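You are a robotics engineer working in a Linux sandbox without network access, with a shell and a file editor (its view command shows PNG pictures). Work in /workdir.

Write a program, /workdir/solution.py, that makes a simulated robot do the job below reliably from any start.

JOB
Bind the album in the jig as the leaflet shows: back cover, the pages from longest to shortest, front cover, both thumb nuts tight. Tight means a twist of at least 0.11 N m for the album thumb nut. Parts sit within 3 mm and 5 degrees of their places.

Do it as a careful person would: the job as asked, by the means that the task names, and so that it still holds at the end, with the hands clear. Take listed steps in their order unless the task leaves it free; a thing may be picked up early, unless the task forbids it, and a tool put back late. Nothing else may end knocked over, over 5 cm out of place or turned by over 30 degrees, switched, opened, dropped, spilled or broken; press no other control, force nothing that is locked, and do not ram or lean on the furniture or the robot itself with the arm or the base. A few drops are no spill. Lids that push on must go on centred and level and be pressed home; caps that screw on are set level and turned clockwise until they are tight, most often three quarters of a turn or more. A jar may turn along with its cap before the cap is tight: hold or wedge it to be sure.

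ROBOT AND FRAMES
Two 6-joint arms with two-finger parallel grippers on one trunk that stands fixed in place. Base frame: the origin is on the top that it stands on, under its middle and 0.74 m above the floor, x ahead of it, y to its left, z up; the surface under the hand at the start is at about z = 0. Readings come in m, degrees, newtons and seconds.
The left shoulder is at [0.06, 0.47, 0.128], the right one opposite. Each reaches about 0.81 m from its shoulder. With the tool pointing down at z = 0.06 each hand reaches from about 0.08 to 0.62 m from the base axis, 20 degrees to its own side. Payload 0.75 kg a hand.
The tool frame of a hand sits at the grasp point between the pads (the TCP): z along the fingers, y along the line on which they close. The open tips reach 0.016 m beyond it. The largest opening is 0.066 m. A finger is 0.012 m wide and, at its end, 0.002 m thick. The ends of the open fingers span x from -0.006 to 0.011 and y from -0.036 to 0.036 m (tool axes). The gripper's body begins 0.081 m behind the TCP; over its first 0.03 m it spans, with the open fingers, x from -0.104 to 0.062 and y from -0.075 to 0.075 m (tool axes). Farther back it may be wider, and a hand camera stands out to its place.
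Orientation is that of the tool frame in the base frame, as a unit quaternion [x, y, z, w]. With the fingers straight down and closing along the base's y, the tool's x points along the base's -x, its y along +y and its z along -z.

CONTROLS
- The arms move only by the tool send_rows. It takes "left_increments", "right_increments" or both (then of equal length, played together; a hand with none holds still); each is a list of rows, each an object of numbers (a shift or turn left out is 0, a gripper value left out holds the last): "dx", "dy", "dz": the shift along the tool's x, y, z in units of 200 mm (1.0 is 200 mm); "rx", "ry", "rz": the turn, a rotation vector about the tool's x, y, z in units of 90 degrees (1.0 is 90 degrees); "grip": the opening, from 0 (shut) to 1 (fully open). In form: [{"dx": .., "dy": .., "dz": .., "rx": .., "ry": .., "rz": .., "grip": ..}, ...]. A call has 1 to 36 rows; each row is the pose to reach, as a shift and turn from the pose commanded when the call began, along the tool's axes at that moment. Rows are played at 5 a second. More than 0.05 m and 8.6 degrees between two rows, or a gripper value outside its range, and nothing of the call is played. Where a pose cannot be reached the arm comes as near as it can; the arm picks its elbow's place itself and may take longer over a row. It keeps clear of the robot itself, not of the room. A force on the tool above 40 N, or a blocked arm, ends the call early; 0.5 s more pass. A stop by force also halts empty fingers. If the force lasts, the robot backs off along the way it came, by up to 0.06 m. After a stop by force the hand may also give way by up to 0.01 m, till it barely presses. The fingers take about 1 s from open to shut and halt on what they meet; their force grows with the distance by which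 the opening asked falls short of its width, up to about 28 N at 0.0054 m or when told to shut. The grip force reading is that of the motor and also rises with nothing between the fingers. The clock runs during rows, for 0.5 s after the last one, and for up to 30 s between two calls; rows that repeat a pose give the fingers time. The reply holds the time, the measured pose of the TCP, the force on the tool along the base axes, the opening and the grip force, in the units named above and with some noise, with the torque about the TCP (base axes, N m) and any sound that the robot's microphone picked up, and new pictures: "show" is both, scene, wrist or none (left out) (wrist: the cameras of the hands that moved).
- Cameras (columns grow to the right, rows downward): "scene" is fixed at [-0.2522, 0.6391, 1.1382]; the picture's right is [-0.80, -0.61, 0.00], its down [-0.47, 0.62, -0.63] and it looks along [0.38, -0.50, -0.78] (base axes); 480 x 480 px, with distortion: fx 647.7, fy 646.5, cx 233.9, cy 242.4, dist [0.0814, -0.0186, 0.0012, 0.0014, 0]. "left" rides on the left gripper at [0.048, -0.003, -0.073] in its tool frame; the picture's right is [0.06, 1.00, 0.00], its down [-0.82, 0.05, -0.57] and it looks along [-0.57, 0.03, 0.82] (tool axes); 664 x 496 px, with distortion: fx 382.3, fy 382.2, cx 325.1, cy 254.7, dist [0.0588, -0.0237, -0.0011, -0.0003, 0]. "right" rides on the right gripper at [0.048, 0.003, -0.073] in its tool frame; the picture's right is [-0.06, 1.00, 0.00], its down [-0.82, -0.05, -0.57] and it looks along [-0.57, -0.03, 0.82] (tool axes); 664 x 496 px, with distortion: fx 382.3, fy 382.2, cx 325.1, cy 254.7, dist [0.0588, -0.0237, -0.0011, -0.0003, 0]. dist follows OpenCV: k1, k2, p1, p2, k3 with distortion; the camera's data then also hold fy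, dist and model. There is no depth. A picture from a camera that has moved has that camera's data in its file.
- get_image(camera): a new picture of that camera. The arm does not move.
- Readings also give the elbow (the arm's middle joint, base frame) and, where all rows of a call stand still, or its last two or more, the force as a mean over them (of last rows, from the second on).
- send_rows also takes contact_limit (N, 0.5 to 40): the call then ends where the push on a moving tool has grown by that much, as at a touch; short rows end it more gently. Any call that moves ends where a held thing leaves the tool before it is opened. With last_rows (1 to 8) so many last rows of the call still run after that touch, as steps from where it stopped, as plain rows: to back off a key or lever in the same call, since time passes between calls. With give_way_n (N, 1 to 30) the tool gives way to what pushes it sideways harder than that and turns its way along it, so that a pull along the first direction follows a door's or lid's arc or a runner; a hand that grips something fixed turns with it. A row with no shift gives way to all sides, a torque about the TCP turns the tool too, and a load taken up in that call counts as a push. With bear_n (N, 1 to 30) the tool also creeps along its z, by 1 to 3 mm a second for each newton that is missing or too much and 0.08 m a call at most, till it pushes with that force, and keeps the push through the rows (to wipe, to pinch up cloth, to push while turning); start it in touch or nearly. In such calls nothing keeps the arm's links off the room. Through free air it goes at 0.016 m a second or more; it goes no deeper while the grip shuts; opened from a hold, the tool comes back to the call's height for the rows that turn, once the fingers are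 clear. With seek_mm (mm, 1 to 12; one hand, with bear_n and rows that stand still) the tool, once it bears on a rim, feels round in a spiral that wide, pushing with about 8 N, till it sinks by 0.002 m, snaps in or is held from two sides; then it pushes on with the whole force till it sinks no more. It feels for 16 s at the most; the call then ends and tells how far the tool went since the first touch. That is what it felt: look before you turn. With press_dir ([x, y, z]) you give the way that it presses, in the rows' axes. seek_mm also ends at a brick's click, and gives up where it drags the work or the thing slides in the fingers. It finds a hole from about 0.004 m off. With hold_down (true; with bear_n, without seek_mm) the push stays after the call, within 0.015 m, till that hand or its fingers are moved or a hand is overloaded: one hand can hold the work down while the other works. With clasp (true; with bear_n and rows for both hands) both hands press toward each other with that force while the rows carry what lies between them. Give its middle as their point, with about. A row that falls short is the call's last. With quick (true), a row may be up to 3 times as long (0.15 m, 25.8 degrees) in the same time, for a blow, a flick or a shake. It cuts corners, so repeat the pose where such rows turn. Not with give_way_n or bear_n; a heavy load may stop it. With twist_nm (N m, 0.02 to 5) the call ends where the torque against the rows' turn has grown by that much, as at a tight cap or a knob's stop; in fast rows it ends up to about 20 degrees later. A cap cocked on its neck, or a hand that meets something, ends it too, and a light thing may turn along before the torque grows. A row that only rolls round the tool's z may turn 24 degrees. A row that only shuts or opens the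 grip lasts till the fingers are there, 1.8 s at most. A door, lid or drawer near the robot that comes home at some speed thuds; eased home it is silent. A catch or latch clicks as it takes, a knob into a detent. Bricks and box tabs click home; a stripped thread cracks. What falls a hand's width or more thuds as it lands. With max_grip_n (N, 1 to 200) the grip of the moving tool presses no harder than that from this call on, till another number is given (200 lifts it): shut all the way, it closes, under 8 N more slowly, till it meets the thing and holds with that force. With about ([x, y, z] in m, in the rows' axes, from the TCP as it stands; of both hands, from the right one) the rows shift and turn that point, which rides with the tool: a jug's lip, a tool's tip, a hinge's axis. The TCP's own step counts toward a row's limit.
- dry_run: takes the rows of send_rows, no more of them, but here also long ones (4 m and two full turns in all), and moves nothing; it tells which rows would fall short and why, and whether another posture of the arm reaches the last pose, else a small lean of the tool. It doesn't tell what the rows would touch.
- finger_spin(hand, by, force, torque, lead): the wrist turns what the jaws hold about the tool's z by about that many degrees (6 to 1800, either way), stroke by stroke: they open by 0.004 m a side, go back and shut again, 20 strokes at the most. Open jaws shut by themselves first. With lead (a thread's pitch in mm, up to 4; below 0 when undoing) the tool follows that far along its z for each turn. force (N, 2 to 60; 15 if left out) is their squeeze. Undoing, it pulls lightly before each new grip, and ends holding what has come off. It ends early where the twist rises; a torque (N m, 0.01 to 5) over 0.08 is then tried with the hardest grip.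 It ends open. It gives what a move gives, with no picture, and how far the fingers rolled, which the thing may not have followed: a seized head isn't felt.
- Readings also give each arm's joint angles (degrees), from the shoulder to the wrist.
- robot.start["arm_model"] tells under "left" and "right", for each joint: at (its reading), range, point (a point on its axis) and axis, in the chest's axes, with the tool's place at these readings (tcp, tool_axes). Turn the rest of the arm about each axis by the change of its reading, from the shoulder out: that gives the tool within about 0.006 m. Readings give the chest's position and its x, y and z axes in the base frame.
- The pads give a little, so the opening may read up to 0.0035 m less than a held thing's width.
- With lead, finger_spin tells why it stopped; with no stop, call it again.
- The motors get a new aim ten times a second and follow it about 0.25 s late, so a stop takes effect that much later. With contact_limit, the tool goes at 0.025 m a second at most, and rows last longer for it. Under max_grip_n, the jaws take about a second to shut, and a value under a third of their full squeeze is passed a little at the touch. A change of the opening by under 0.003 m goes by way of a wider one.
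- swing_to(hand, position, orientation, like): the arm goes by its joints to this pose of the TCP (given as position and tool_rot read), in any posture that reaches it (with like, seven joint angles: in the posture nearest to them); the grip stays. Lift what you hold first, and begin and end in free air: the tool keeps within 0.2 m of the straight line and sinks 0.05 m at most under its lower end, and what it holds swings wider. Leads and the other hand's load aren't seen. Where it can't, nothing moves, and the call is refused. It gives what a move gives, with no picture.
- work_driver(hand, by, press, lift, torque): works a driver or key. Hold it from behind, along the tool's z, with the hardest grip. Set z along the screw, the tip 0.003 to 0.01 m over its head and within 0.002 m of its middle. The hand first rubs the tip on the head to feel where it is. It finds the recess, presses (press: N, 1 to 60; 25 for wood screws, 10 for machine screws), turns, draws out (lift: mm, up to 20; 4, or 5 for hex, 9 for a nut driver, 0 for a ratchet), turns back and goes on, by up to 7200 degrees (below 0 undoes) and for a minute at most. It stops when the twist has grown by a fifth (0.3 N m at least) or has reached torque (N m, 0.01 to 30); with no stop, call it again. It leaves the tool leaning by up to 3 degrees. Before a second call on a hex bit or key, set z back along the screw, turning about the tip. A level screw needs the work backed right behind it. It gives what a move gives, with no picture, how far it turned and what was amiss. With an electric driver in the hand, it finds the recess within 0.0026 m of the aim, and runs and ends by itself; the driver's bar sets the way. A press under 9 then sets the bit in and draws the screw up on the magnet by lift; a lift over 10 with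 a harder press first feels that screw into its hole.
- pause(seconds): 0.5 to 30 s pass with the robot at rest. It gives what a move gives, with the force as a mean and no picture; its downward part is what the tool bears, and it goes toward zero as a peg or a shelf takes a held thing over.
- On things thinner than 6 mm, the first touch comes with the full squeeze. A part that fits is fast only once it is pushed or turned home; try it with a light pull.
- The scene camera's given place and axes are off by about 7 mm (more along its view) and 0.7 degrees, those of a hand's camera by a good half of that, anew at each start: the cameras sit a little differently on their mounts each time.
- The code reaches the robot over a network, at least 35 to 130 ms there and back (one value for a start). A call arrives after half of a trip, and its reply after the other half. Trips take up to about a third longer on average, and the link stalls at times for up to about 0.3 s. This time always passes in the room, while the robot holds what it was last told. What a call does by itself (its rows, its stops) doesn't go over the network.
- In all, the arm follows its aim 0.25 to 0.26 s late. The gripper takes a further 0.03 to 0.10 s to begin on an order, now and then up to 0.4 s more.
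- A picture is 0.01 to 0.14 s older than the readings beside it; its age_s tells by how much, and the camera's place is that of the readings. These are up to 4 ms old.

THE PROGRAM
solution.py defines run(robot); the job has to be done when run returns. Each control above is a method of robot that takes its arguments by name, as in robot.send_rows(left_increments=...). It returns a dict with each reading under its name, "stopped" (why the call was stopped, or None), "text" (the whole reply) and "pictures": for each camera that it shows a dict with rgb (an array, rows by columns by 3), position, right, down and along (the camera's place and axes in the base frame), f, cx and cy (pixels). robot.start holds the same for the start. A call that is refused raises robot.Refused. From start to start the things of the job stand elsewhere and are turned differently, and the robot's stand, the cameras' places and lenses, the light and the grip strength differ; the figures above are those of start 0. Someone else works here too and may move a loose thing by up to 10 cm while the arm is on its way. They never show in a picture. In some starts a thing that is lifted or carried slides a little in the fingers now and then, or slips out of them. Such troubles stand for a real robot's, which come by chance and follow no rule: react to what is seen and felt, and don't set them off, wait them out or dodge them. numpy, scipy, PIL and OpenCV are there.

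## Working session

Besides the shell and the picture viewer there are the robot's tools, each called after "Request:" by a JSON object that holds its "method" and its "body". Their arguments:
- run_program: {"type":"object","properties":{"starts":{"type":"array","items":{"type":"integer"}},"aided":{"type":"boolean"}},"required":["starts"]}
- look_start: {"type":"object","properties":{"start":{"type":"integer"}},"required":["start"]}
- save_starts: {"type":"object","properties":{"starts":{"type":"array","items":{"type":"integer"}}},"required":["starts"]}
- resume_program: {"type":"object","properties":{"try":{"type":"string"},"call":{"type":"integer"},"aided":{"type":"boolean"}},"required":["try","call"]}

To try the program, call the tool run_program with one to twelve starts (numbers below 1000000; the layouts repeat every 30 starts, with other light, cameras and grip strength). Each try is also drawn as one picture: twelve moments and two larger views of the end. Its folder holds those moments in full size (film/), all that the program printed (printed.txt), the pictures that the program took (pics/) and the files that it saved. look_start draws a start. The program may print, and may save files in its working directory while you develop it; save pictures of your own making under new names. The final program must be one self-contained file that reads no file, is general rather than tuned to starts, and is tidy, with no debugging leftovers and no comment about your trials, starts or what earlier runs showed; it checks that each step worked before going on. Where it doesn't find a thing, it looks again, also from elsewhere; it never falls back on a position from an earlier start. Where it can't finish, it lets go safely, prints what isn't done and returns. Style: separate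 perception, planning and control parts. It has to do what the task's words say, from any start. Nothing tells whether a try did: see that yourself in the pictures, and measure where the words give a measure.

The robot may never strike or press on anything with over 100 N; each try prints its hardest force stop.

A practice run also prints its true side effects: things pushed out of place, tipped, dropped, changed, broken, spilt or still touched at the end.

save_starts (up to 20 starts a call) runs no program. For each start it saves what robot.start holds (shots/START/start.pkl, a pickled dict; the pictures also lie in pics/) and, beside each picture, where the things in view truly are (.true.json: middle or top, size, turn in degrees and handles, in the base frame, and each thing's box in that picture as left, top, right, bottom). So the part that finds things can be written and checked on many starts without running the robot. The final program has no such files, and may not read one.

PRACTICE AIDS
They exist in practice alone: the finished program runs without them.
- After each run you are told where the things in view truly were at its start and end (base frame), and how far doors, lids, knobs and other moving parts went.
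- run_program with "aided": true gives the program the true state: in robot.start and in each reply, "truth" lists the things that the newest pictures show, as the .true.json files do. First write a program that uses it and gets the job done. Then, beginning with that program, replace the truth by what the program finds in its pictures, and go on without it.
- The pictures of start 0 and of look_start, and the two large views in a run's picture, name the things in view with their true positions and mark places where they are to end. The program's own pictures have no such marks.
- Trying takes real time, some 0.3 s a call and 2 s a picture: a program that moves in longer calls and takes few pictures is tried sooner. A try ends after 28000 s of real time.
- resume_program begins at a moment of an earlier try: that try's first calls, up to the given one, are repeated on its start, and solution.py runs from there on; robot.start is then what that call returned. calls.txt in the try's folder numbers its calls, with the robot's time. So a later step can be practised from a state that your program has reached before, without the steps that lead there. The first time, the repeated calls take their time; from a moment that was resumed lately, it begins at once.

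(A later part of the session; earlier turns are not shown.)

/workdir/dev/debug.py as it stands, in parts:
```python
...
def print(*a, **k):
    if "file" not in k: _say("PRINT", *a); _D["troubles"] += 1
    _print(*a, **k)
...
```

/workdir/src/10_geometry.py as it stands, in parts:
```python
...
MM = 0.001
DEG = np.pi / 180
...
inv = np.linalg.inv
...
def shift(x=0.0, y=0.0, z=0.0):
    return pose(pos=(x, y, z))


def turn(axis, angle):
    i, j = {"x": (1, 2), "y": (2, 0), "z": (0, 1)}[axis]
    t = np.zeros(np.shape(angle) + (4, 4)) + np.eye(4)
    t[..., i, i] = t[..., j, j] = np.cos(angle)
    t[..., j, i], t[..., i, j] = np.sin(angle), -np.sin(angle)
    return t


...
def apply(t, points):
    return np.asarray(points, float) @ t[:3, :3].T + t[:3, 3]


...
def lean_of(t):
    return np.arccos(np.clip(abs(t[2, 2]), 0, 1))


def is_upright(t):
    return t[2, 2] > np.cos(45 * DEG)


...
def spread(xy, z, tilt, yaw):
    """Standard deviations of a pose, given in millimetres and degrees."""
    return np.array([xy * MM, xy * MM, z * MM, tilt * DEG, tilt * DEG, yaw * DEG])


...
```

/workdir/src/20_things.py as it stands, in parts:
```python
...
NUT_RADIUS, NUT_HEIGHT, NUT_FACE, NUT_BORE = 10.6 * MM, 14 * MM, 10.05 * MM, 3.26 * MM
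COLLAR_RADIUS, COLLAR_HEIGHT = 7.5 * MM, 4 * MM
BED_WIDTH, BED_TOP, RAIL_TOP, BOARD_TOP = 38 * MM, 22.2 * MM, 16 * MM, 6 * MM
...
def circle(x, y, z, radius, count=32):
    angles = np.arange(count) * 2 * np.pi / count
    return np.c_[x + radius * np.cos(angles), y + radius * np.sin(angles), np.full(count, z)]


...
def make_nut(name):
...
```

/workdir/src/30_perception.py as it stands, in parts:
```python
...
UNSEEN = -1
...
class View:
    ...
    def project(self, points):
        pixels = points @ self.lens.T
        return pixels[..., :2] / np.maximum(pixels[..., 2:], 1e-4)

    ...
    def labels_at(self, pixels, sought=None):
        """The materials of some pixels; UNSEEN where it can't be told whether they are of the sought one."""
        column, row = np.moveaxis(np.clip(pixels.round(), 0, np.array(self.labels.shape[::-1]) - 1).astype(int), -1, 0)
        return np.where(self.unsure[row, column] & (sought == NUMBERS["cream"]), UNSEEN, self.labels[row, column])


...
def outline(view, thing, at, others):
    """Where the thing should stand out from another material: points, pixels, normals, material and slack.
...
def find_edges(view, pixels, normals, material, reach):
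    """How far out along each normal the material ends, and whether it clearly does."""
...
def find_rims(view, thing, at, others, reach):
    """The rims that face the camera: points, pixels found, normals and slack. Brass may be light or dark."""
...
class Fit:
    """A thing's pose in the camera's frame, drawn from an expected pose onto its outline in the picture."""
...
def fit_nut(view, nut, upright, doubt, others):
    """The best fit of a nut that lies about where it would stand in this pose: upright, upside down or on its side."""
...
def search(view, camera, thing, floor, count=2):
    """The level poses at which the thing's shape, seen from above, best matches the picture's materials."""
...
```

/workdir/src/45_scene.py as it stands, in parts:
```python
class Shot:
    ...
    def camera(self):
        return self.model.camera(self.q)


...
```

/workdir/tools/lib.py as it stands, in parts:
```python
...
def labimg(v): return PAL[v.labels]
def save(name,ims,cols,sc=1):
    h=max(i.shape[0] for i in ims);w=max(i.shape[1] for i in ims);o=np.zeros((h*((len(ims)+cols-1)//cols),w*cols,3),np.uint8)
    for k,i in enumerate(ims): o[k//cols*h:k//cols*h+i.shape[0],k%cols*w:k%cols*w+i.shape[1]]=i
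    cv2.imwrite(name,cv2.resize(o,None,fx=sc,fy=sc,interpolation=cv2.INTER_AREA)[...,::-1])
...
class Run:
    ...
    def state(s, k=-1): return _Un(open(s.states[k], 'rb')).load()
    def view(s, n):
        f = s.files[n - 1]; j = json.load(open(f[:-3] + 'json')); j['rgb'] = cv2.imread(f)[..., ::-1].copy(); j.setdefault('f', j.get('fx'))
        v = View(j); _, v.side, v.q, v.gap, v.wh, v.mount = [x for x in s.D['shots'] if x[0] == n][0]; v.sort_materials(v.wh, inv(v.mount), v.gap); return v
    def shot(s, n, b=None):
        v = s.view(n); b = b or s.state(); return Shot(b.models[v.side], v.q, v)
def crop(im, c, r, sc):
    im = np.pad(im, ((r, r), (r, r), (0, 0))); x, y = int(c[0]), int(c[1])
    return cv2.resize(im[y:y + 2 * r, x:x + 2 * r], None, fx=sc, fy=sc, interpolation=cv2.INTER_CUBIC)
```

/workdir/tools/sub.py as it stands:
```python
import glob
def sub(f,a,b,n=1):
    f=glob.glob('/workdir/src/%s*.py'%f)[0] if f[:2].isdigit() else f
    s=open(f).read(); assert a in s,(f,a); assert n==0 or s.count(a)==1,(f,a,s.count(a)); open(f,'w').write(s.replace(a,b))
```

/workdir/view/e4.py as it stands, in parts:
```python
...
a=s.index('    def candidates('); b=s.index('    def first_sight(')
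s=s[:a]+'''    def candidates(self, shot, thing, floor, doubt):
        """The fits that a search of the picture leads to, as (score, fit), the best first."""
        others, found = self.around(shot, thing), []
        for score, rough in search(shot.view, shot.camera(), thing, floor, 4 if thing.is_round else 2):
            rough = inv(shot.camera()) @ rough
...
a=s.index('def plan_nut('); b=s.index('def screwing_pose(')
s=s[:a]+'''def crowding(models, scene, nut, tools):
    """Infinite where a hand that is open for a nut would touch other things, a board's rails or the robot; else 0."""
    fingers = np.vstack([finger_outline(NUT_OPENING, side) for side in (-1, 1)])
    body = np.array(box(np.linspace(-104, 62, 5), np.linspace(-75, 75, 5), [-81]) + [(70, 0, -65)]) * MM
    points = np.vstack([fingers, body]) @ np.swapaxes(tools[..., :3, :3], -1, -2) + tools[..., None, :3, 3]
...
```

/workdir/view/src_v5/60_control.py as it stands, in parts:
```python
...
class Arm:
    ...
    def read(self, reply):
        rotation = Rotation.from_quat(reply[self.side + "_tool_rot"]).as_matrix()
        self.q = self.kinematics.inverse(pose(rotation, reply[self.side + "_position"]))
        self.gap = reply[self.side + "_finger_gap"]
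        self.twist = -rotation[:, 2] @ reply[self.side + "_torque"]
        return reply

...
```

Request:
{"method": "run_program", "body": {"starts": [81,3,26]}}

```text
start 81: the program ran to its end; ended at 796 s after 394 calls; force stops 0; side effects: none; picture: runs/035_start81/film.png
truly, at the start (base frame, m): binding jig middle [0.285, -0.08, 0.013], turned -90.0 degrees; album back cover middle [0.313, 0.101, 0.034], turned 3.0 degrees; album page middle [0.338, -0.395, 0.018], turned 4.0 degrees; album page middle [0.327, -0.244, 0.018], turned 4.0 degrees; album page middle [0.299, 0.329, 0.018], turned 3.0 degrees; album page middle [0.344, -0.471, 0.018], turned 4.0 degrees; album page middle [0.333, -0.32, 0.018], turned 4.0 degrees; album page middle [0.308, 0.177, 0.018], turned 3.0 degrees; album front cover middle [0.304, 0.253, 0.018], turned 3.0 degrees; album thumb nut middle [0.189, 0.132, 0.013], turned -87.0 degrees; album thumb nut middle [0.208, -0.29, 0.013], turned -86.0 degrees; album leaflet middle [0.566, -0.064, 0.133], turned -88.0 degrees; first album board middle [0.281, 0.214, 0.008], turned -87.0 degrees; second album board middle [0.311, -0.359, 0.008], turned -86.0 degrees
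truly, at the end (base frame, m): binding jig middle [0.285, -0.08, 0.013], turned -90.0 degrees; album back cover middle [0.315, 0.098, 0.034], turned 2.0 degrees; album page middle [0.338, -0.395, 0.018], turned 4.0 degrees; album page middle [0.327, -0.244, 0.018], turned 4.0 degrees; album page middle [0.3, 0.329, 0.018], turned 4.0 degrees; album page middle [0.344, -0.471, 0.018], turned 4.0 degrees; album page middle [0.333, -0.32, 0.018], turned 4.0 degrees; album page middle [0.31, 0.177, 0.018], turned 4.0 degrees; album front cover middle [0.305, 0.253, 0.018], turned 4.0 degrees; album thumb nut middle [0.227, 0.218, 0.013], turned 45.0 degrees; album thumb nut middle [0.199, -0.286, 0.013], turned -26.0 degrees; second album board middle [0.31, -0.359, 0.008], turned -86.0 degrees; first album board middle [0.282, 0.214, 0.008], turned -86.0 degrees
the second thumb nut is not seen where it was
the first thumb nut has moved
the first thumb nut is not seen where it was
the first thumb nut is not seen where it was
the second thumb nut is not seen in the fingers

start 3: the program ran to its end; ended at 1096 s after 509 calls; force stops 0; side effects: none; picture: runs/035_start3/film.png
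truly, at the start (base frame, m): binding jig middle [0.266, 0.134, 0.013], turned 0.0 degrees; album back cover middle [0.329, 0.249, 0.034], turned 0.0 degrees; album page middle [0.315, -0.241, 0.018], turned -3.0 degrees; album page middle [0.323, -0.089, 0.018], turned -3.0 degrees; album page middle [0.327, 0.477, 0.018], turned 0.0 degrees; album page middle [0.311, -0.317, 0.018], turned -3.0 degrees; album page middle [0.319, -0.165, 0.018], turned -3.0 degrees; album page middle [0.328, 0.325, 0.018], turned 0.0 degrees; album front cover middle [0.328, 0.401, 0.018], turned 0.0 degrees; album thumb nut middle [0.206, 0.287, 0.013], turned -90.0 degrees; album thumb nut middle [0.199, -0.121, 0.013], turned -93.0 degrees; first album board middle [0.303, 0.363, 0.008], turned -90.0 degrees; second album board middle [0.292, -0.202, 0.008], turned -93.0 degrees; album leaflet middle [0.581, 0.08, 0.133], turned -89.0 degrees
truly, at the end (base frame, m): binding jig middle [0.266, 0.134, 0.013], turned 0.0 degrees; album back cover middle [0.331, 0.246, 0.034], turned 12.0 degrees; album page middle [0.315, -0.241, 0.018], turned -3.0 degrees; album page middle [0.323, -0.089, 0.018], turned -3.0 degrees; album page middle [0.328, 0.477, 0.018], turned 1.0 degrees; album page middle [0.311, -0.317, 0.018], turned -3.0 degrees; album page middle [0.319, -0.165, 0.018], turned -3.0 degrees; album page middle [0.33, 0.325, 0.018], turned 1.0 degrees; album front cover middle [0.329, 0.401, 0.018], turned 1.0 degrees; album thumb nut middle [0.208, 0.286, 0.013], turned -8.0 degrees; album thumb nut middle [0.201, -0.121, 0.013], turned 0.0 degrees; first album board middle [0.305, 0.363, 0.008], turned -89.0 degrees; second album board middle [0.292, -0.202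, 0.008], turned -93.0 degrees
the first thumb nut is not seen where it was
the first thumb nut is not seen where it was
the first thumb nut is not found
the first thumb nut is not seen where it was
the first thumb nut is not seen where it was
the first thumb nut is not seen where it was
the first thumb nut is not seen where it was

start 26: the program ran to its end; ended at 1051 s after 535 calls; force stops 0; side effects: none; picture: runs/035_start26/film.png
truly, at the start (base frame, m): binding jig middle [0.335, 0.07, 0.013], turned -90.0 degrees; album back cover middle [0.346, 0.244, 0.034], turned -5.0 degrees; album page middle [0.39, -0.251, 0.018], turned 4.0 degrees; album page middle [0.379, -0.099, 0.018], turned 4.0 degrees; album page middle [0.367, 0.471, 0.018], turned -5.0 degrees; album page middle [0.395, -0.327, 0.018], turned 4.0 degrees; album page middle [0.385, -0.175, 0.018], turned 4.0 degrees; album page middle [0.353, 0.32, 0.018], turned -5.0 degrees; album front cover middle [0.36, 0.396, 0.018], turned -5.0 degrees; album thumb nut middle [0.228, 0.293, 0.013], turned -95.0 degrees; album thumb nut middle [0.26, -0.145, 0.013], turned -86.0 degrees; second album board middle [0.362, -0.215, 0.008], turned -86.0 degrees; first album board middle [0.332, 0.36, 0.008], turned -95.0 degrees; album leaflet middle [0.615, 0.082, 0.133], turned -92.0 degrees
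truly, at the end (base frame, m): binding jig middle [0.335, 0.07, 0.013], turned -90.0 degrees; album back cover middle [0.344, 0.243, 0.034], turned 0.0 degrees; album page middle [0.39, -0.251, 0.018], turned 4.0 degrees; album page middle [0.379, -0.099, 0.018], turned 4.0 degrees; album page middle [0.367, 0.471, 0.018], turned -5.0 degrees; album page middle [0.395, -0.327, 0.018], turned 4.0 degrees; album page middle [0.384, -0.175, 0.018], turned 4.0 degrees; album page middle [0.353, 0.32, 0.018], turned -5.0 degrees; album front cover middle [0.36, 0.396, 0.018], turned -5.0 degrees; album thumb nut middle [0.233, 0.296, 0.013], turned 103.0 degrees; album thumb nut middle [0.263, -0.145, 0.013], turned -17.0 degrees; first album board middle [0.331, 0.36, 0.008], turned -95.0 degrees; second album board middle [0.362, -0.215, 0.008], turned -86.0 degrees; album leaflet middle [0.615, 0.082, 0.133], turned -92.0 degrees
the second thumb nut is not seen where it was
the second thumb nut is not seen where it was
the second thumb nut is not seen where it was
the second thumb nut is not found
the second thumb nut is not seen where it was
the second thumb nut is not seen where it was
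the second thumb nut is not found
the second thumb nut is not seen where it was
the first thumb nut is not seen where it was
the first thumb nut is not seen where it was
the first thumb nut is not seen where it was
the first thumb nut is not seen where it was
the first thumb nut does not lie as it seemed
the first thumb nut is not seen where it was
the second thumb nut is not seen where it was
^^^^^^^^^^^^^^^^^^^^^^^^^^^^^^^^^^^^^^^^^^^^^^^^^^^^^^^^^
  File "solution.py", line 1250, in send
    reply = self.read(self.robot.send_rows(**{self.side + "_increments": rows}, **options))
                      ~~~~~~~~~~~~~~~~~~~~^^^^^^^^^^^^^^^^^^^^^^^^^^^^^^^^^^^^^^^^^^^^^^^^
  File "solution.py", line 1874, in g
    if _D["t"] - s.start["t"] > _LIMITS[0] or _D["troubles"] > _LIMITS[1]: raise RuntimeError("practice budget used up")
                                                                           ^^^^^^^^^^^^^^^^^^^^^^^^^^^^^^^^^^^^^^^^^^^^^
RuntimeError: practice budget used up
```

```bash
cd /workdir && for s in 81 3 26; do echo == $s; grep "TOPPLE\|TURNED\|RIGHTED\|FAILED\|PRINT\|PICK\|find.*\[" runs/035_start$s/log.txt | sed 's/ thumb nut//; s/  */ /g' | cut -c1-150; done
```

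```text
== 81
[ 69.0 c32 p10] find first pic 7 [193.94 130.95 8.35 -1.01 0. ]
[ 97.0 c35 p11] TOPPLE first left 4.304434073083815
[149.8 c64 p12] find first pic 12 [229.89 213.16 7.54 0.31 0. ]
[149.8 c64 p12] TOPPLED first [229.89 213.16 7.54 0.31 0. ] z axis [ 0. -0. 1.]
[149.8 c64 p12] RIGHTED
[277.9 c129 p32] find second pic 32 [ 208.4 -292.79 7.65 1.01 0. ]
[283.4 c132 p33] TOPPLE second right 4.055555555555556
[336.1 c159 p35] find second pic 35 [ 213.14 -297.22 19.37 -107.03 89.7 ]
[336.1 c159 p35] TOPPLED second [ 213.14 -297.22 19.37 -107.03 89.7 ] z axis [-0.7 0.71 -0.01]
[341.8 c162 p36] PRINT the second is not seen where it was
[350.4 c168 p38] find second pic 38 [ 213.58 -297.16 18.88 39.83 89.92]
[356.1 c171 p39] TOPPLE second right 4.0
[405.0 c195 p40] find second pic 40 [ 201.52 -292.77 31.6 -178.18 0. ]
[405.0 c195 p40] TOPPLED second [ 201.52 -292.77 31.6 -178.18 0. ] z axis [-0. 0. -1.]
[405.0 c195 p40] PICK second right [ 201.52 -292.77 31.6 -178.18 0. ] grip [ 10.21 0. 0.06 -0. -140. -0. ] cost 4.0 lean 0
[461.7 c227 p44] find second pic 44 [ 192.77 -281.8 5.87 -0.6 0. ]
[461.7 c227 p44] TURNED second [ 192.77 -281.8 5.87 -0.6 0. ] z axis [0. 0. 1.]
[461.7 c227 p44] RIGHTED
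[469.6 c231 p45] TOPPLE first left 4.0932237319311735
[521.0 c257 p47] find first pic 47 [225.31 208.36 17.26 148.38 89.29]
[521.0 c257 p47] TOPPLED first [225.31 208.36 17.26 148.38 89.29] z axis [ 0.71 0.7 -0.01]
[526.9 c260 p48] TOPPLE first left 4.0
[577.1 c284 p49] find first pic 49 [230.49 219.07 7.5 -35.25 86.12]
[577.1 c284 p49] TOPPLED first [230.49 219.07 7.5 -35.25 86.12] z axis [ 0.63 -0.77 0.07]
[577.1 c284 p49] PICK first left [230.49 219.07 7.5 -35.25 86.12] grip [ 9.91 0. -18.38 0. -55. 0. ] cost 4.1 lean 0
[582.4 c287 p50] PRINT the first has moved
[582.4 c287 p50] PICK first left [224.13 228.02 -2.25 -64.3 83.6 ] grip [ 10.69 0. -17.48 0. -60. 0. ] cost 4.2 lean 0
[591.0 c293 p52] PRINT the first is not seen where it was
[650.5 c325 p62] find first pic 62 [228.34 215.43 10.22 -33.64 89.28]
[650.5 c325 p62] PICK first left [228.34 215.43 10.22 -33.64 89.28] grip [ 9.91 0. -18.38 0. -55. 0. ] cost 4.1 lean 0
[658.1 c328 p63] PRINT the first is not seen where it was
[671.5 c334 p65] find first pic 65 [233.07 211.39 -4.8 1.27 0. ]
[671.5 c334 p65] RIGHTED
[681.5 c338 p66] TOPPLE second right 4.055555555555556
[740.6 c367 p69] find second pic 69 [ 200.05 -286.13 18.84 -22.87 89.11]
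[740.6 c367 p69] TOPPLED second [ 200.05 -286.13 18.84 -22.87 89.11] z axis [-0.7 0.71 -0.02]
[740.6 c367 p69] PICK second right [ 200.05 -286.13 18.84 -22.87 89.11] grip [ 11.63 -0. -16.15 76.07 -0. -163.14] cost 4.0 lean 0
[773.8 c385 p72] PRINT the second is not seen in the fingers
[792.6 c393 p73] find second pic 73 [ 200.58 -288.99 4.87 1.29 0. ]
[792.6 c393 p73] RIGHTED
== 3
[ 66.9 c32 p10] find first pic 2 [ 202.36 -122.94 9.75 1.22 0. ]
[ 66.9 c32 p10] find second pic 6 [208.05 286.27 4.39 1. 0. ]
[ 95.3 c36 p11] TOPPLE first right 4.3497462784341
[146.6 c64 p13] find first pic 13 [ 209.01 -122.07 16.55 148.8 88.87]
[146.6 c64 p13] TOPPLED first [ 209.01 -122.07 16.55 148.8 88.87] z axis [-1. -0.04 0.02]
[146.6 c64 p13] PICK first right [ 209.01 -122.07 16.55 148.8 88.87] grip [ 11.63 -0. -16.15 76.07 -0. -163.14] cost 4.0 lean 0
[200.8 c94 p17] find first pic 17 [ 203.49 -125.04 10.26 -1.47 0. ]
[200.8 c94 p17] TURNED first [ 203.49 -125.04 10.26 -1.47 0. ] z axis [ 0. -0. 1.]
[200.8 c94 p17] RIGHTED
[209.4 c98 p18] TOPPLE second left 4.055555555555556
[257.9 c123 p19] find second pic 19 [212.3 368.36 4.69 1.54 0. ]
[257.9 c123 p19] TOPPLED second [212.3 368.36 4.69 1.54 0. ] z axis [0. 0. 1.]
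[261.6 c126 p20] TOPPLE second left 4.065460040583135
[322.3 c155 p23] find second pic 23 [217.6 372.99 18.31 -16.38 89.44]
[322.3 c155 p23] TOPPLED second [217.6 372.99 18.31 -16.38 89.44] z axis [-0.69 -0.73 -0.01]
[322.3 c155 p23] PICK second left [217.6 372.99 18.31 -16.38 89.44] grip [ 11.63 -0. -16.15 76.07 -0. -163.14] cost 4.0 lean 0
[381.2 c186 p27] find second pic 27 [208.33 285.09 4.21 -1.01 0. ]
[381.2 c186 p27] TURNED second [208.33 285.09 4.21 -1.01 0. ] z axis [ 0. -0. 1.]
[381.2 c186 p27] RIGHTED
[389.8 c190 p28] TOPPLE first right 4.355596220463622
[441.1 c217 p30] find first pic 30 [ 214.51 -124.1 17.89 134.61 89.57]
[441.1 c217 p30] TOPPLED first [ 214.51 -124.1 17.89 134.61 89.57] z axis [-1. -0. 0.01]
[446.8 c220 p31] TOPPLE first right 4.0
[519.1 c251 p35] find first pic 35 [ 208.7 -116.93 12.08 38.13 87.11]
[519.1 c251 p35] TOPPLED first [ 208.7 -116.93 12.08 38.13 87.11] z axis [-0.29 -0.95 -0.05]
[525.9 c252 p35] PICK first right [ 208.7 -116.93 12.08 38.13 87.11] grip [ 11.63 -0. -16.15 76.07 -0. -163.14] cost 4.0 lean 0
[533.8 c255 p36] PRINT the first is not seen where it was
[566.5 c268 p40] find first pic 40 [ 204.85 -117.39 9.56 -73.02 86.5 ]
[573.2 c269 p40] PICK first right [ 204.85 -117.39 9.56 -73.02 86.5 ] grip [ 11.63 -0. -16.15 76.07 -0. -163.14] cost 4.0 lean 0
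[589.6 c276 p42] PRINT the first is not seen where it was
[723.6 c342 p62] PRINT the first is not found
[759.1 c356 p66] find first pic 66 [ 204.47 -117.39 10.05 -65.92 87.2 ]
[765.5 c357 p66] PICK first right [ 204.47 -117.39 10.05 -65.92 87.2 ] grip [ 11.63 -0. -16.15 76.07 -0. -163.14] cost 4.0 lean 0
[779.6 c364 p68] PRINT the first is not seen where it was
[816.6 c378 p72] find first pic 72 [ 204.7 -118.64 8.92 -41.44 88.18]
[822.8 c379 p72] PICK first right [ 204.7 -118.64 8.92 -41.44 88.18] grip [ 11.63 -0. -16.15 76.07 -0. -163.14] cost 4.0 lean 0
[837.4 c386 p74] PRINT the first is not seen where it was
[873.8 c400 p78] find first pic 78 [ 209.31 -132.65 8.86 112.95 87.79]
[873.8 c400 p78] PICK first left [ 209.31 -132.65 8.86 112.95 87.79] grip [ 11.63 -0. -16.15 76.07 -0. -163.14] cost 4.0 lean 0
[886.0 c406 p80] PRINT the first is not seen where it was
[952.9 c439 p90] find first pic 90 [ 212.51 -123.62 10.45 127.01 89.04]
[952.9 c439 p90] PICK first right [ 212.51 -123.62 10.45 127.01 89.04] grip [ 11.63 -0. -16.15 76.07 -0. -163.14] cost 4.0 lean 0
[965.3 c445 p92] PRINT the first is not seen where it was
[965.3 c445 p92] FAILED
[983.2 c451 p93] TOPPLE second left 4.055555555555556
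[1034.5 c477 p95] find second pic 95 [203.65 283.38 20.28 -81.34 89.36]
[1034.5 c477 p95] TOPPLED second [203.65 283.38 20.28 -81.34 89.36] z axis [ 0.71 0.7 -0.01]
[1034.5 c477 p95] PICK second left [203.65 283.38 20.28 -81.34 89.36] grip [ 11.63 -0. -16.15 76.07 -0. -163.14] cost 4.0 lean 0
[1091.9 c508 p99] find second pic 99 [208.58 284.83 4.75 -1.24 0. ]
[1091.9 c508 p99] TURNED second [208.58 284.83 4.75 -1.24 0. ] z axis [ 0. -0. 1.]
[1091.9 c508 p99] RIGHTED
== 26
[ 69.0 c32 p10] find first pic 2 [ 266.13 -146.35 6.03 -1.48 0. ]
[ 69.0 c32 p10] find second pic 6 [236.93 293.86 6.65 0.36 0. ]
[100.8 c36 p11] TOPPLE first right 4.34546196831659
[157.7 c65 p14] find first pic 14 [ 270.95 -150.3 20.56 0.41 88.86]
[157.7 c65 p14] TOPPLED first [ 270.95 -150.3 20.56 0.41 88.86] z axis [-0.69 0.72 -0.02]
[164.4 c66 p14] PICK first left [ 270.95 -150.3 20.56 0.41 88.86] grip [ 11.63 -0. -16.15 76.07 -0. -163.14] cost 4.0 lean 0
[231.6 c103 p18] find first pic 18 [ 266.42 -146.73 4.98 -0.82 0. ]
[231.6 c103 p18] TURNED first [ 266.42 -146.73 4.98 -0.82 0. ] z axis [ 0. -0. 1.]
[231.6 c103 p18] RIGHTED
[239.2 c107 p19] TOPPLE second left 4.055555555555556
[289.2 c133 p21] find second pic 21 [232.34 291.9 19.8 -45.24 89.97]
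[289.2 c133 p21] TOPPLED second [232.34 291.9 19.8 -45.24 89.97] z axis [0.72 0.69 0. ]
[295.0 c136 p22] PRINT the second is not seen where it was
[303.4 c142 p24] find second pic 24 [232.11 292.28 19.87 1.5 89.23]
[309.2 c145 p25] PRINT the second is not seen where it was
[317.4 c151 p27] find second pic 27 [232.37 292.11 20.85 -68.62 89.61]
[323.2 c154 p28] PRINT the second is not seen where it was
[430.2 c214 p47] PRINT the second is not found
[453.9 c224 p50] find second pic 50 [234.71 290.03 13.26 13.8 88.21]
[459.5 c227 p51] PRINT the second is not seen where it was
[467.9 c233 p53] find second pic 53 [232.55 292.07 20.01 -52.92 89.76]
[473.3 c236 p54] TOPPLE second left 4.0
[529.6 c263 p56] find second pic 56 [241.78 284.43 7.6 27.79 89.48]
[529.6 c263 p56] TOPPLED second [241.78 284.43 7.6 27.79 89.48] z axis [0.07 1. 0.01]
[529.6 c263 p56] PICK second left [241.78 284.43 7.6 27.79 89.48] grip [ 11.63 -0. -16.15 76.07 -0. -163.14] cost 4.0 lean 0
[538.8 c266 p57] PRINT the second is not seen where it was
[654.3 c327 p76] PRINT the second is not found
[678.7 c337 p79] find second pic 79 [238.14 295.34 27.09 179.21 0. ]
[678.7 c337 p79] PICK second left [238.14 295.34 27.09 179.21 0. ] grip [ 9.38 0. 0.91 -0. -145. -0. ] cost 4.1 lean 0
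[686.3 c340 p80] PRINT the second is not seen where it was
[696.2 c346 p82] find second pic 82 [241.6 289.79 -7.23 -3.04 0. ]
[696.2 c346 p82] RIGHTED
[706.5 c350 p83] TOPPLE first right 4.345672279997627
[755.8 c375 p85] find first pic 85 [ 266.6 -149.78 19.15 -130.59 89.7 ]
[755.8 c375 p85] TOPPLED first [ 266.6 -149.78 19.15 -130.59 89.7 ] z axis [-0.7 0.71 -0.01]
[761.5 c378 p86] PRINT the first is not seen where it was
[769.8 c384 p88] find first pic 88 [ 266.56 -150.12 18.9 -132.33 89.74]
[775.5 c387 p89] PRINT the first is not seen where it was
[791.4 c396 p92] find first pic 92 [ 268.02 -150.8 19.77 -10.46 88.67]
[796.6 c399 p93] PRINT the first is not seen where it was
[812.7 c408 p96] find first pic 96 [ 267.77 -150.79 19.39 2.24 88.77]
[817.9 c411 p97] PRINT the first is not seen where it was
[826.7 c417 p99] find first pic 99 [ 265.91 -150.6 19.94 -131.4 89.73]
[832.3 c420 p100] TOPPLE first right 4.0
[885.5 c446 p102] find first pic 102 [ 256.87 -143.88 27.57 -177.78 0. ]
[885.5 c446 p102] TOPPLED first [ 256.87 -143.88 27.57 -177.78 0. ] z axis [ 0. 0. -1.]
[885.5 c446 p102] PICK first right [ 256.87 -143.88 27.57 -177.78 0. ] grip [ 8.48 0. 1.69 -0. -150. -0. ] cost 4.4 lean 0
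[948.8 c481 p107] find first pic 107 [ 269.42 -147.72 18.13 -89.85 89.83]
[948.8 c481 p107] TURNED first [ 269.42 -147.72 18.13 -89.85 89.83] z axis [-1. 0.06 -0. ]
[948.8 c481 p107] PICK first right [ 269.42 -147.72 18.13 -89.85 89.83] grip [ 11.63 -0. -16.15 76.07 -0. -163.14] cost 4.0 lean 0
[960.9 c487 p109] PRINT the first does not lie as it seemed
[960.9 c487 p109] PICK first right [ 252.35 -151.99 18.03 23.59 89.76] grip [ 9.91 0. -18.38 0. -55. 0. ] cost 4.3 lean 0
[974.7 c492 p110] PRINT the first is not seen where it was
[985.1 c498 p112] find first pic 112 [ 269.29 -148.08 18.15 48.51 89.9 ]
[985.1 c498 p112] PICK first right [ 269.29 -148.08 18.15 48.51 89.9 ] grip [ 11.63 -0. -16.15 76.07 -0. -163.14] cost 4.0 lean 0
[1042.6 c531 p116] find first pic 116 [ 267.91 -145.57 5.58 -1.07 0. ]
[1042.6 c531 p116] TURNED first [ 267.91 -145.57 5.58 -1.07 0. ] z axis [ 0. -0. 1.]
[1042.6 c531 p116] RIGHTED
[1050.7 c535 p117] PRINT the second is not seen where it was
```

```bash
cd /workdir && cat > view/u1.py <<'EOF'
exec(open('/workdir/tools/lib.py').read())
ims=[];labs=[]
for tag,pts in (('035_start81',[(49,(227,218,13)),(50,(227,218,13)),(51,(227,218,13)),(40,(201,-292,13)),(42,(201,-292,13)),(36,(213,-297,16))]),('035_start3',[(35,(205,-120,13)),(36,(205,-120,13)),(41,(205,-120,13))]),('035_start26',[(22,(233,293,16)),(25,(233,293,16)),(57,(235,294,13))])):
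    r=Run(tag); b=r.state(0)
    for n,p in pts:
        s=r.shot(n,b); c=apply(inv(s.camera()),np.array(p)*MM); px=s.view.project(c); rad=int(22*MM*382/c[2])
        ims.append(cv2.resize(crop(s.view.rgb.astype(np.uint8),px,rad,1),(210,210),interpolation=cv2.INTER_CUBIC)); labs.append(cv2.resize(crop(labimg(s.view),px,rad,1),(210,210),interpolation=cv2.INTER_NEAREST))
        print(tag,n,round(c[2]/MM))
save('view/a.png',ims[:6]+labs[:6]+ims[6:]+labs[6:],6)
EOF
python3 view/u1.py
```

```text
035_start81 49 243
035_start81 50 168
035_start81 51 160
035_start81 40 236
035_start81 42 126
035_start81 36 158
035_start3 35 249
035_start3 36 186
035_start3 41 187
035_start26 22 166
035_start26 25 165
035_start26 57 174
```

View /workdir/view/a.png

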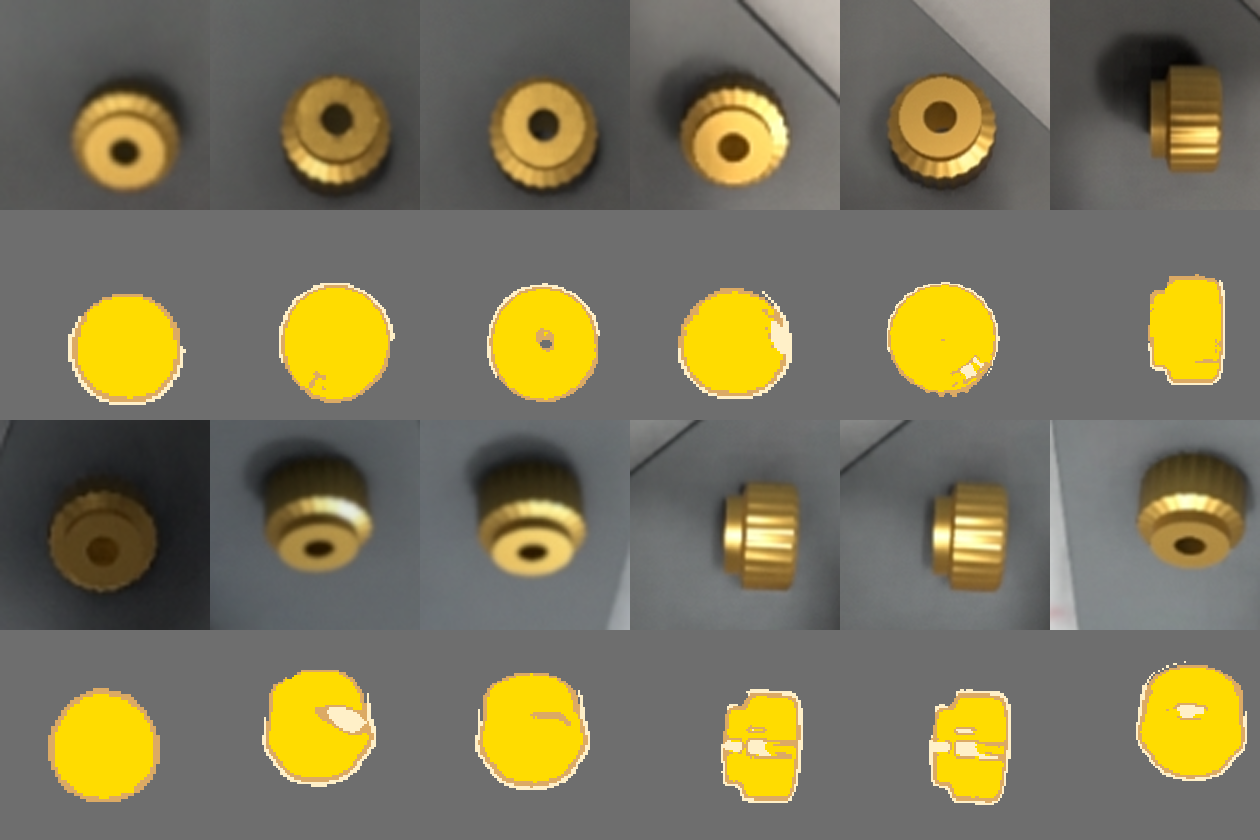

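```bash
cd /workdir && cat > view/u2.py <<'EOF'
exec(open('/workdir/tools/lib.py').read())
ims=[]
def P(t): return np.r_[t[:3,3]/MM, t[:3,2]]
for tag,pts in (('035_start81',[(49,(227,218,13)),(50,(227,218,13)),(65,(227,218,13)),(40,(201,-292,13))]),('035_start3',[(35,(205,-120,13)),(36,(205,-120,13))]),('035_start26',[(56,(235,294,13)),(57,(235,294,13)),(82,(235,294,13))])):
    r=Run(tag); b=r.state(0); nut=make_nut('n')
    for n,p in pts:
        s=r.shot(n,b); cam=s.camera()
        found=[f for f in search(s.view,cam,nut,BOARD_TOP,4) if np.linalg.norm(f[1][:2,3]-np.array(p[:2])*MM)<0.02]
        if not found: print(tag,n,'none'); continue
        up=inv(cam)@found[0][1]; d=spread(6,3,1,1); print(tag,n,found[0][1][:3,3]/MM)
        for name,at in (('up',np.eye(4)),('down',shift(z=NUT_HEIGHT)@turn('y',np.pi))):
            f=Fit(s.view,nut,up@at,d,[],(20,12,6,3,2)); print('   ',name,round(f.share,2),f.count,P(cam@f.at))
        f2=fit_nut(s.view,nut,up,d,[]); print('    best',round(f2.share,2),f2.count,P(cam@f2.at))
        for g in (f,f2):
            c=g.at[:3,3]; px=s.view.project(apply(f.at,(0,0,0.007))); rad=int(20*MM*382/c[2])
            big=crop(s.view.rgb.astype(np.uint8),px,rad,5); o=np.array([int(px[0])-rad,int(px[1])-rad])
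            Pp,pxs,nn,m,sl=outline(s.view,nut,g.at,[]); off,ok=find_edges(s.view,pxs,nn,m,3)
            for a,k,e in zip(pxs,ok,off/sl): cv2.circle(big,tuple(((a-o+0.5)*5).astype(int)),2,(0,255,255) if k and abs(e)<1.5 else (255,0,255),-1)
            L,fo,_,_=find_rims(s.view,nut,g.at,[],2)
            for a in s.view.project(apply(g.at,L)): cv2.circle(big,tuple(((a-o+0.5)*5).astype(int)),2,(255,255,255),-1)
            for a in fo: cv2.circle(big,tuple(((a-o+0.5)*5).astype(int)),1,(255,0,0),-1)
            ims.append(cv2.resize(big,(250,250),interpolation=cv2.INTER_AREA))
save('view/a.png',ims,6)
EOF
python3 view/u2.py
```

```text
035_start81 49 [232.5 217.5   6. ]
    up 0.44 44 [233.3  214.79   2.81   0.    -0.     1.  ]
    down 0.67 66 [232.72 217.05  24.96   0.01  -0.01  -1.  ]
    best 0.74 81 [229.61 220.45  12.59   0.64  -0.76   0.08]
035_start81 50 [235. 215.   6.]
    up 0.56 57 [229.24 221.24 -10.99  -0.02   0.03   1.  ]
    down 0.72 73 [235.31 213.93  26.12  -0.01   0.01  -1.  ]
    best 0.71 77 [239.15 212.49  11.1   -0.79   0.62   0.04]
035_start81 65 [235.  217.5   6. ]
    up 0.73 74 [233.93 211.87  -1.32  -0.    -0.02   1.  ]
    down 0.53 46 [234.6  214.18  20.75  -0.     0.    -1.  ]
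    best 0.73 74 [233.93 211.87  -1.32  -0.    -0.02   1.  ]
035_start81 40 [ 202.5 -290.     6. ]
    up 0.46 46 [ 204.54 -287.61    2.16    0.      0.      1.  ]
    down 0.72 70 [ 202.91 -291.08   27.69    0.      0.01   -1.  ]
    best 0.72 70 [ 202.91 -291.08   27.69    0.      0.01   -1.  ]
035_start3 35 [ 202.5 -120.     6. ]
    up 0.63 64 [ 204.79 -123.49    2.2     0.     -0.01    1.  ]
    down 0.48 44 [ 204.88 -123.1    20.53   -0.      0.     -1.  ]
    best 0.8 75 [ 207.55 -115.26   15.15   -0.29   -0.96   -0.03]
035_start3 36 none
035_start26 56 [242.5 300.    6. ]
    up 0.67 68 [242.26 292.77  -2.02  -0.    -0.02   1.  ]
    down 0.67 67 [242.41 300.03  25.8    0.    -0.    -1.  ]
    best 0.67 68 [242.26 292.77  -2.02  -0.    -0.02   1.  ]
035_start26 57 none
035_start26 82 [242.5 300.    6. ]
    up 0.75 76 [242.11 292.76  -2.69  -0.    -0.02   1.  ]
    down 0.62 63 [242.01 299.11  25.24   0.    -0.    -1.  ]
    best 0.75 76 [242.11 292.76  -2.69  -0.    -0.02   1.  ]
```

View /workdir/view/a.png

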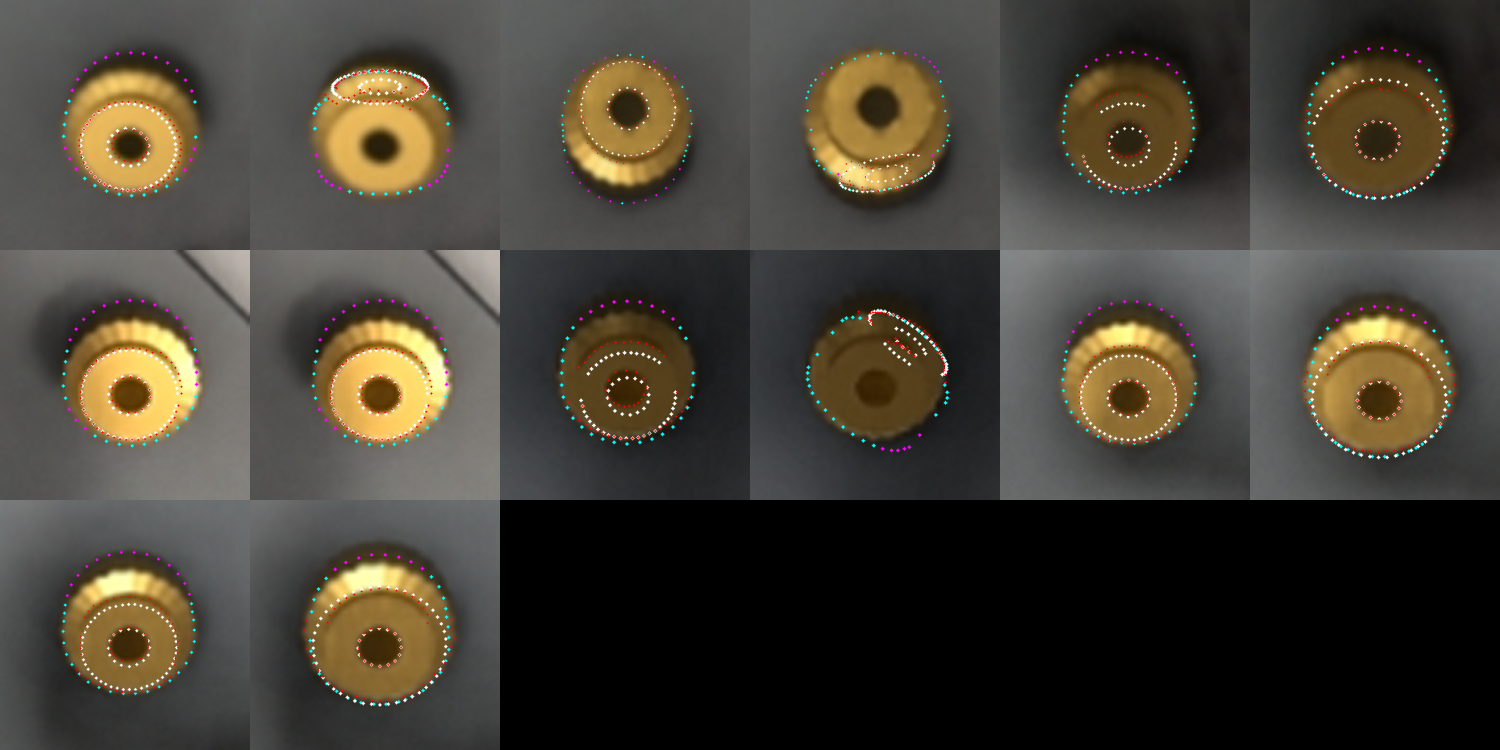

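```bash
cd /workdir && cat > view/u3.py <<'EOF'
exec(open('/workdir/tools/lib.py').read())
S=[]
for tag,pts in (('035_start81',[(50,(228,218)),(51,(228,218)),(52,(228,218)),(40,(201,-290)),(41,(201,-290)),(42,(201,-290))]),('035_start26',[(56,(240,296)),(82,(240,296)),(102,(258,-143)),(103,(258,-143)),(104,(258,-143))])):
    r=Run(tag); b=r.state(0)
    for n,p in pts:
        s=r.shot(n,b); cam=s.camera()
        found=[f for f in search(s.view,cam,make_nut('n'),BOARD_TOP,4) if np.linalg.norm(f[1][:2,3]-np.array(p[:2])*MM)<0.02]
        if found: S.append((s,found[0][1]))
for COLLAR_RADIUS in np.array([7.5,7.8,8.0,8.2,8.4])*MM:
  for COLLAR_HEIGHT in np.array([3,4])*MM:
    nut=make_nut('n'); out=[]
    for s,at in S:
        cam=s.camera(); f=Fit(s.view,nut,inv(cam)@at@shift(z=NUT_HEIGHT)@turn('y',np.pi),spread(6,3,1,1),[],(20,12,6,3,2)); out.append((f.share,(cam@f.at)[2,3]/MM))
    out=np.array(out); print(COLLAR_RADIUS/MM,COLLAR_HEIGHT/MM,out[:,0],out[:,0].mean().round(3),out[:,1].round())
EOF
python3 view/u3.py
```

```text
7.5 3.0 [0.68 0.69 0.84 0.62 0.68 0.74 0.59 0.59 0.75 0.83 1.  ] 0.729 [26. 29. 26. 27. 28. 27. 26. 24. 26. 30. 28.]
7.5 4.0 [0.72 0.7  0.84 0.72 0.72 0.72 0.67 0.62 0.76 0.82 1.  ] 0.755 [26. 29. 26. 28. 28. 27. 26. 25. 26. 30. 28.]
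7.8 3.0 [0.72 0.81 1.   0.71 0.71 0.74 0.62 0.55 0.71 0.84 1.  ] 0.764 [22. 23. 23. 25. 23. 23. 23. 21. 23. 25. 24.]
7.8 4.0 [0.77 0.8  1.   0.74 0.75 0.81 0.66 0.63 0.72 0.84 1.  ] 0.793 [22. 24. 23. 26. 23. 23. 24. 23. 23. 25. 24.]
8.0 3.0 [0.74 0.82 1.   0.74 0.76 0.79 0.66 0.63 0.73 0.87 1.  ] 0.794 [19. 20. 20. 22. 20. 20. 20. 19. 20. 21. 21.]
8.0 4.0 [0.77 0.84 1.   0.78 0.76 0.83 0.7  0.66 0.75 0.88 1.  ] 0.816 [19. 20. 20. 23. 20. 20. 21. 21. 20. 21. 21.]
8.2 3.0 [0.76 0.82 1.   0.79 0.78 0.83 0.68 0.66 0.73 0.88 1.  ] 0.811 [16. 17. 18. 19. 17. 17. 18. 19. 17. 18. 18.]
8.2 4.0 [0.78 0.87 1.   0.79 0.78 0.83 0.69 0.65 0.76 0.85 1.  ] 0.817 [16. 17. 18. 19. 17. 17. 19. 20. 17. 18. 18.]
8.4 3.0 [0.77 0.89 1.   0.79 0.78 0.85 0.7  0.65 0.75 0.89 1.  ] 0.825 [13. 13. 15. 15. 14. 15. 18. 20. 15. 14. 15.]
8.4 4.0 [0.77 0.91 1.   0.8  0.77 0.85 0.69 0.66 0.76 0.9  1.  ] 0.829 [13. 13. 15. 15. 13. 15. 19. 21. 15. 14. 15.]
```

```bash
cd /workdir && python3 - <<'EOF'
exec(open('/workdir/tools/sub.py').read())
sub('20','COLLAR_RADIUS, COLLAR_HEIGHT = 7.5 * MM','COLLAR_RADIUS, COLLAR_HEIGHT = 8 * MM')
EOF
cat > view/u4.py <<'EOF'
exec(open('/workdir/tools/lib.py').read())
SETS={'035_start81':[(1,11,'u',189,132),(12,45,'u',230,213),(47,48,'s',225,208),(49,73,'d',227,218),(1,33,'u',208,-290),(35,39,'s',213,-297),(40,42,'d',201,-290),(44,66,'u',193,-282),(69,71,'s',200,-286)],
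'035_start3':[(1,11,'u',199,-121),(13,15,'s',209,-122),(17,28,'u',203,-123),(30,31,'s',214,-124),(32,92,'d',201,-121),(1,18,'u',206,287),(19,20,'u',212,368),(21,25,'s',217,373),(27,93,'u',208,285),(95,97,'s',203,283)],
'035_start26':[(1,11,'u',260,-145),(12,16,'s',271,-150),(18,83,'u',266,-146),(84,100,'s',267,-150),(101,104,'d',258,-143),(106,114,'s',269,-148),(1,19,'u',228,293),(21,54,'s',232,292),(55,116,'d',233,296)]}
def cases():
    for tag,ivs in SETS.items():
        r=Run(tag); b=r.state(0)
        for n in range(1,r.D['pics']+1):
            s=None
            for a,z,cl,x,y in ivs:
                if a<=n<=z:
                    q,side=[(e[2],e[1]) for e in r.D['shots'] if e[0]==n][0]
                    c=apply(inv(b.models[side].camera(q)),(x*MM,y*MM,0.013))
                    if not 0.05<c[2]<0.33 or abs(c[0]/c[2])>0.8 or abs(c[1]/c[2])>0.6: continue
                    s=s or r.shot(n,b)
                    if (s.view.labels_at(s.view.project(c)+np.array([(0,0),(12,0),(-12,0),(0,12),(0,-12)])*0.25/c[2])==UNSEEN).any(): continue
                    yield tag,n,cl,np.array([x,y])*MM,s,b,c[2]
def cls(at): return 'u' if is_upright(at) else 'd' if lean_of(at)<45*DEG else 's'
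if __name__=='__main__':
    out=[]
    for tag,n,cl,xy,s,b,dist in cases():
        cam=s.camera(); nut=make_nut('n')
        found=[f for f in search(s.view,cam,nut,BOARD_TOP,4) if np.linalg.norm(f[1][:2,3]-xy)<0.022]
        out.append((tag,n,cl,xy,dist,found[0] if found else None))
    pickle.dump(out,open('view/nutcases.pkl','wb'))
    for c in 'usd': print(c,sum(o[2]==c for o in out),'no candidate',[(o[0][-2:],o[1]) for o in out if o[2]==c and o[5] is None])
EOF
time python3 view/u4.py
```

```text
u 43 no candidate [('81', 1), ('81', 9), ('81', 18), ('26', 41), ('26', 70)]
s 74 no candidate [('81', 36), ('81', 37), ('81', 48), ('81', 70), ('81', 71), ('t3', 14), ('t3', 15), ('t3', 21), ('t3', 24), ('t3', 25), ('t3', 96), ('t3', 97), ('26', 12), ('26', 15), ('26', 16), ('26', 22), ('26', 23), ('26', 25), ('26', 26), ('26', 28), ('26', 29), ('26', 37), ('26', 48), ('26', 51), ('26', 52), ('26', 54), ('26', 84), ('26', 86), ('26', 87), ('26', 89), ('26', 90), ('26', 93), ('26', 94), ('26', 97), ('26', 98), ('26', 100), ('26', 106), ('26', 108), ('26', 109), ('26', 111), ('26', 113), ('26', 114)]
d 74 no candidate [('t3', 34), ('t3', 36), ('t3', 39), ('t3', 41), ('t3', 42), ('t3', 45), ('t3', 65), ('t3', 67), ('t3', 68), ('t3', 71), ('t3', 73), ('t3', 74), ('t3', 77), ('t3', 79), ('t3', 80), ('t3', 83), ('t3', 91), ('t3', 92), ('26', 57), ('26', 62), ('26', 80)]
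real	0m32.348s
user	0m31.438s
sys	0m2.089s
```

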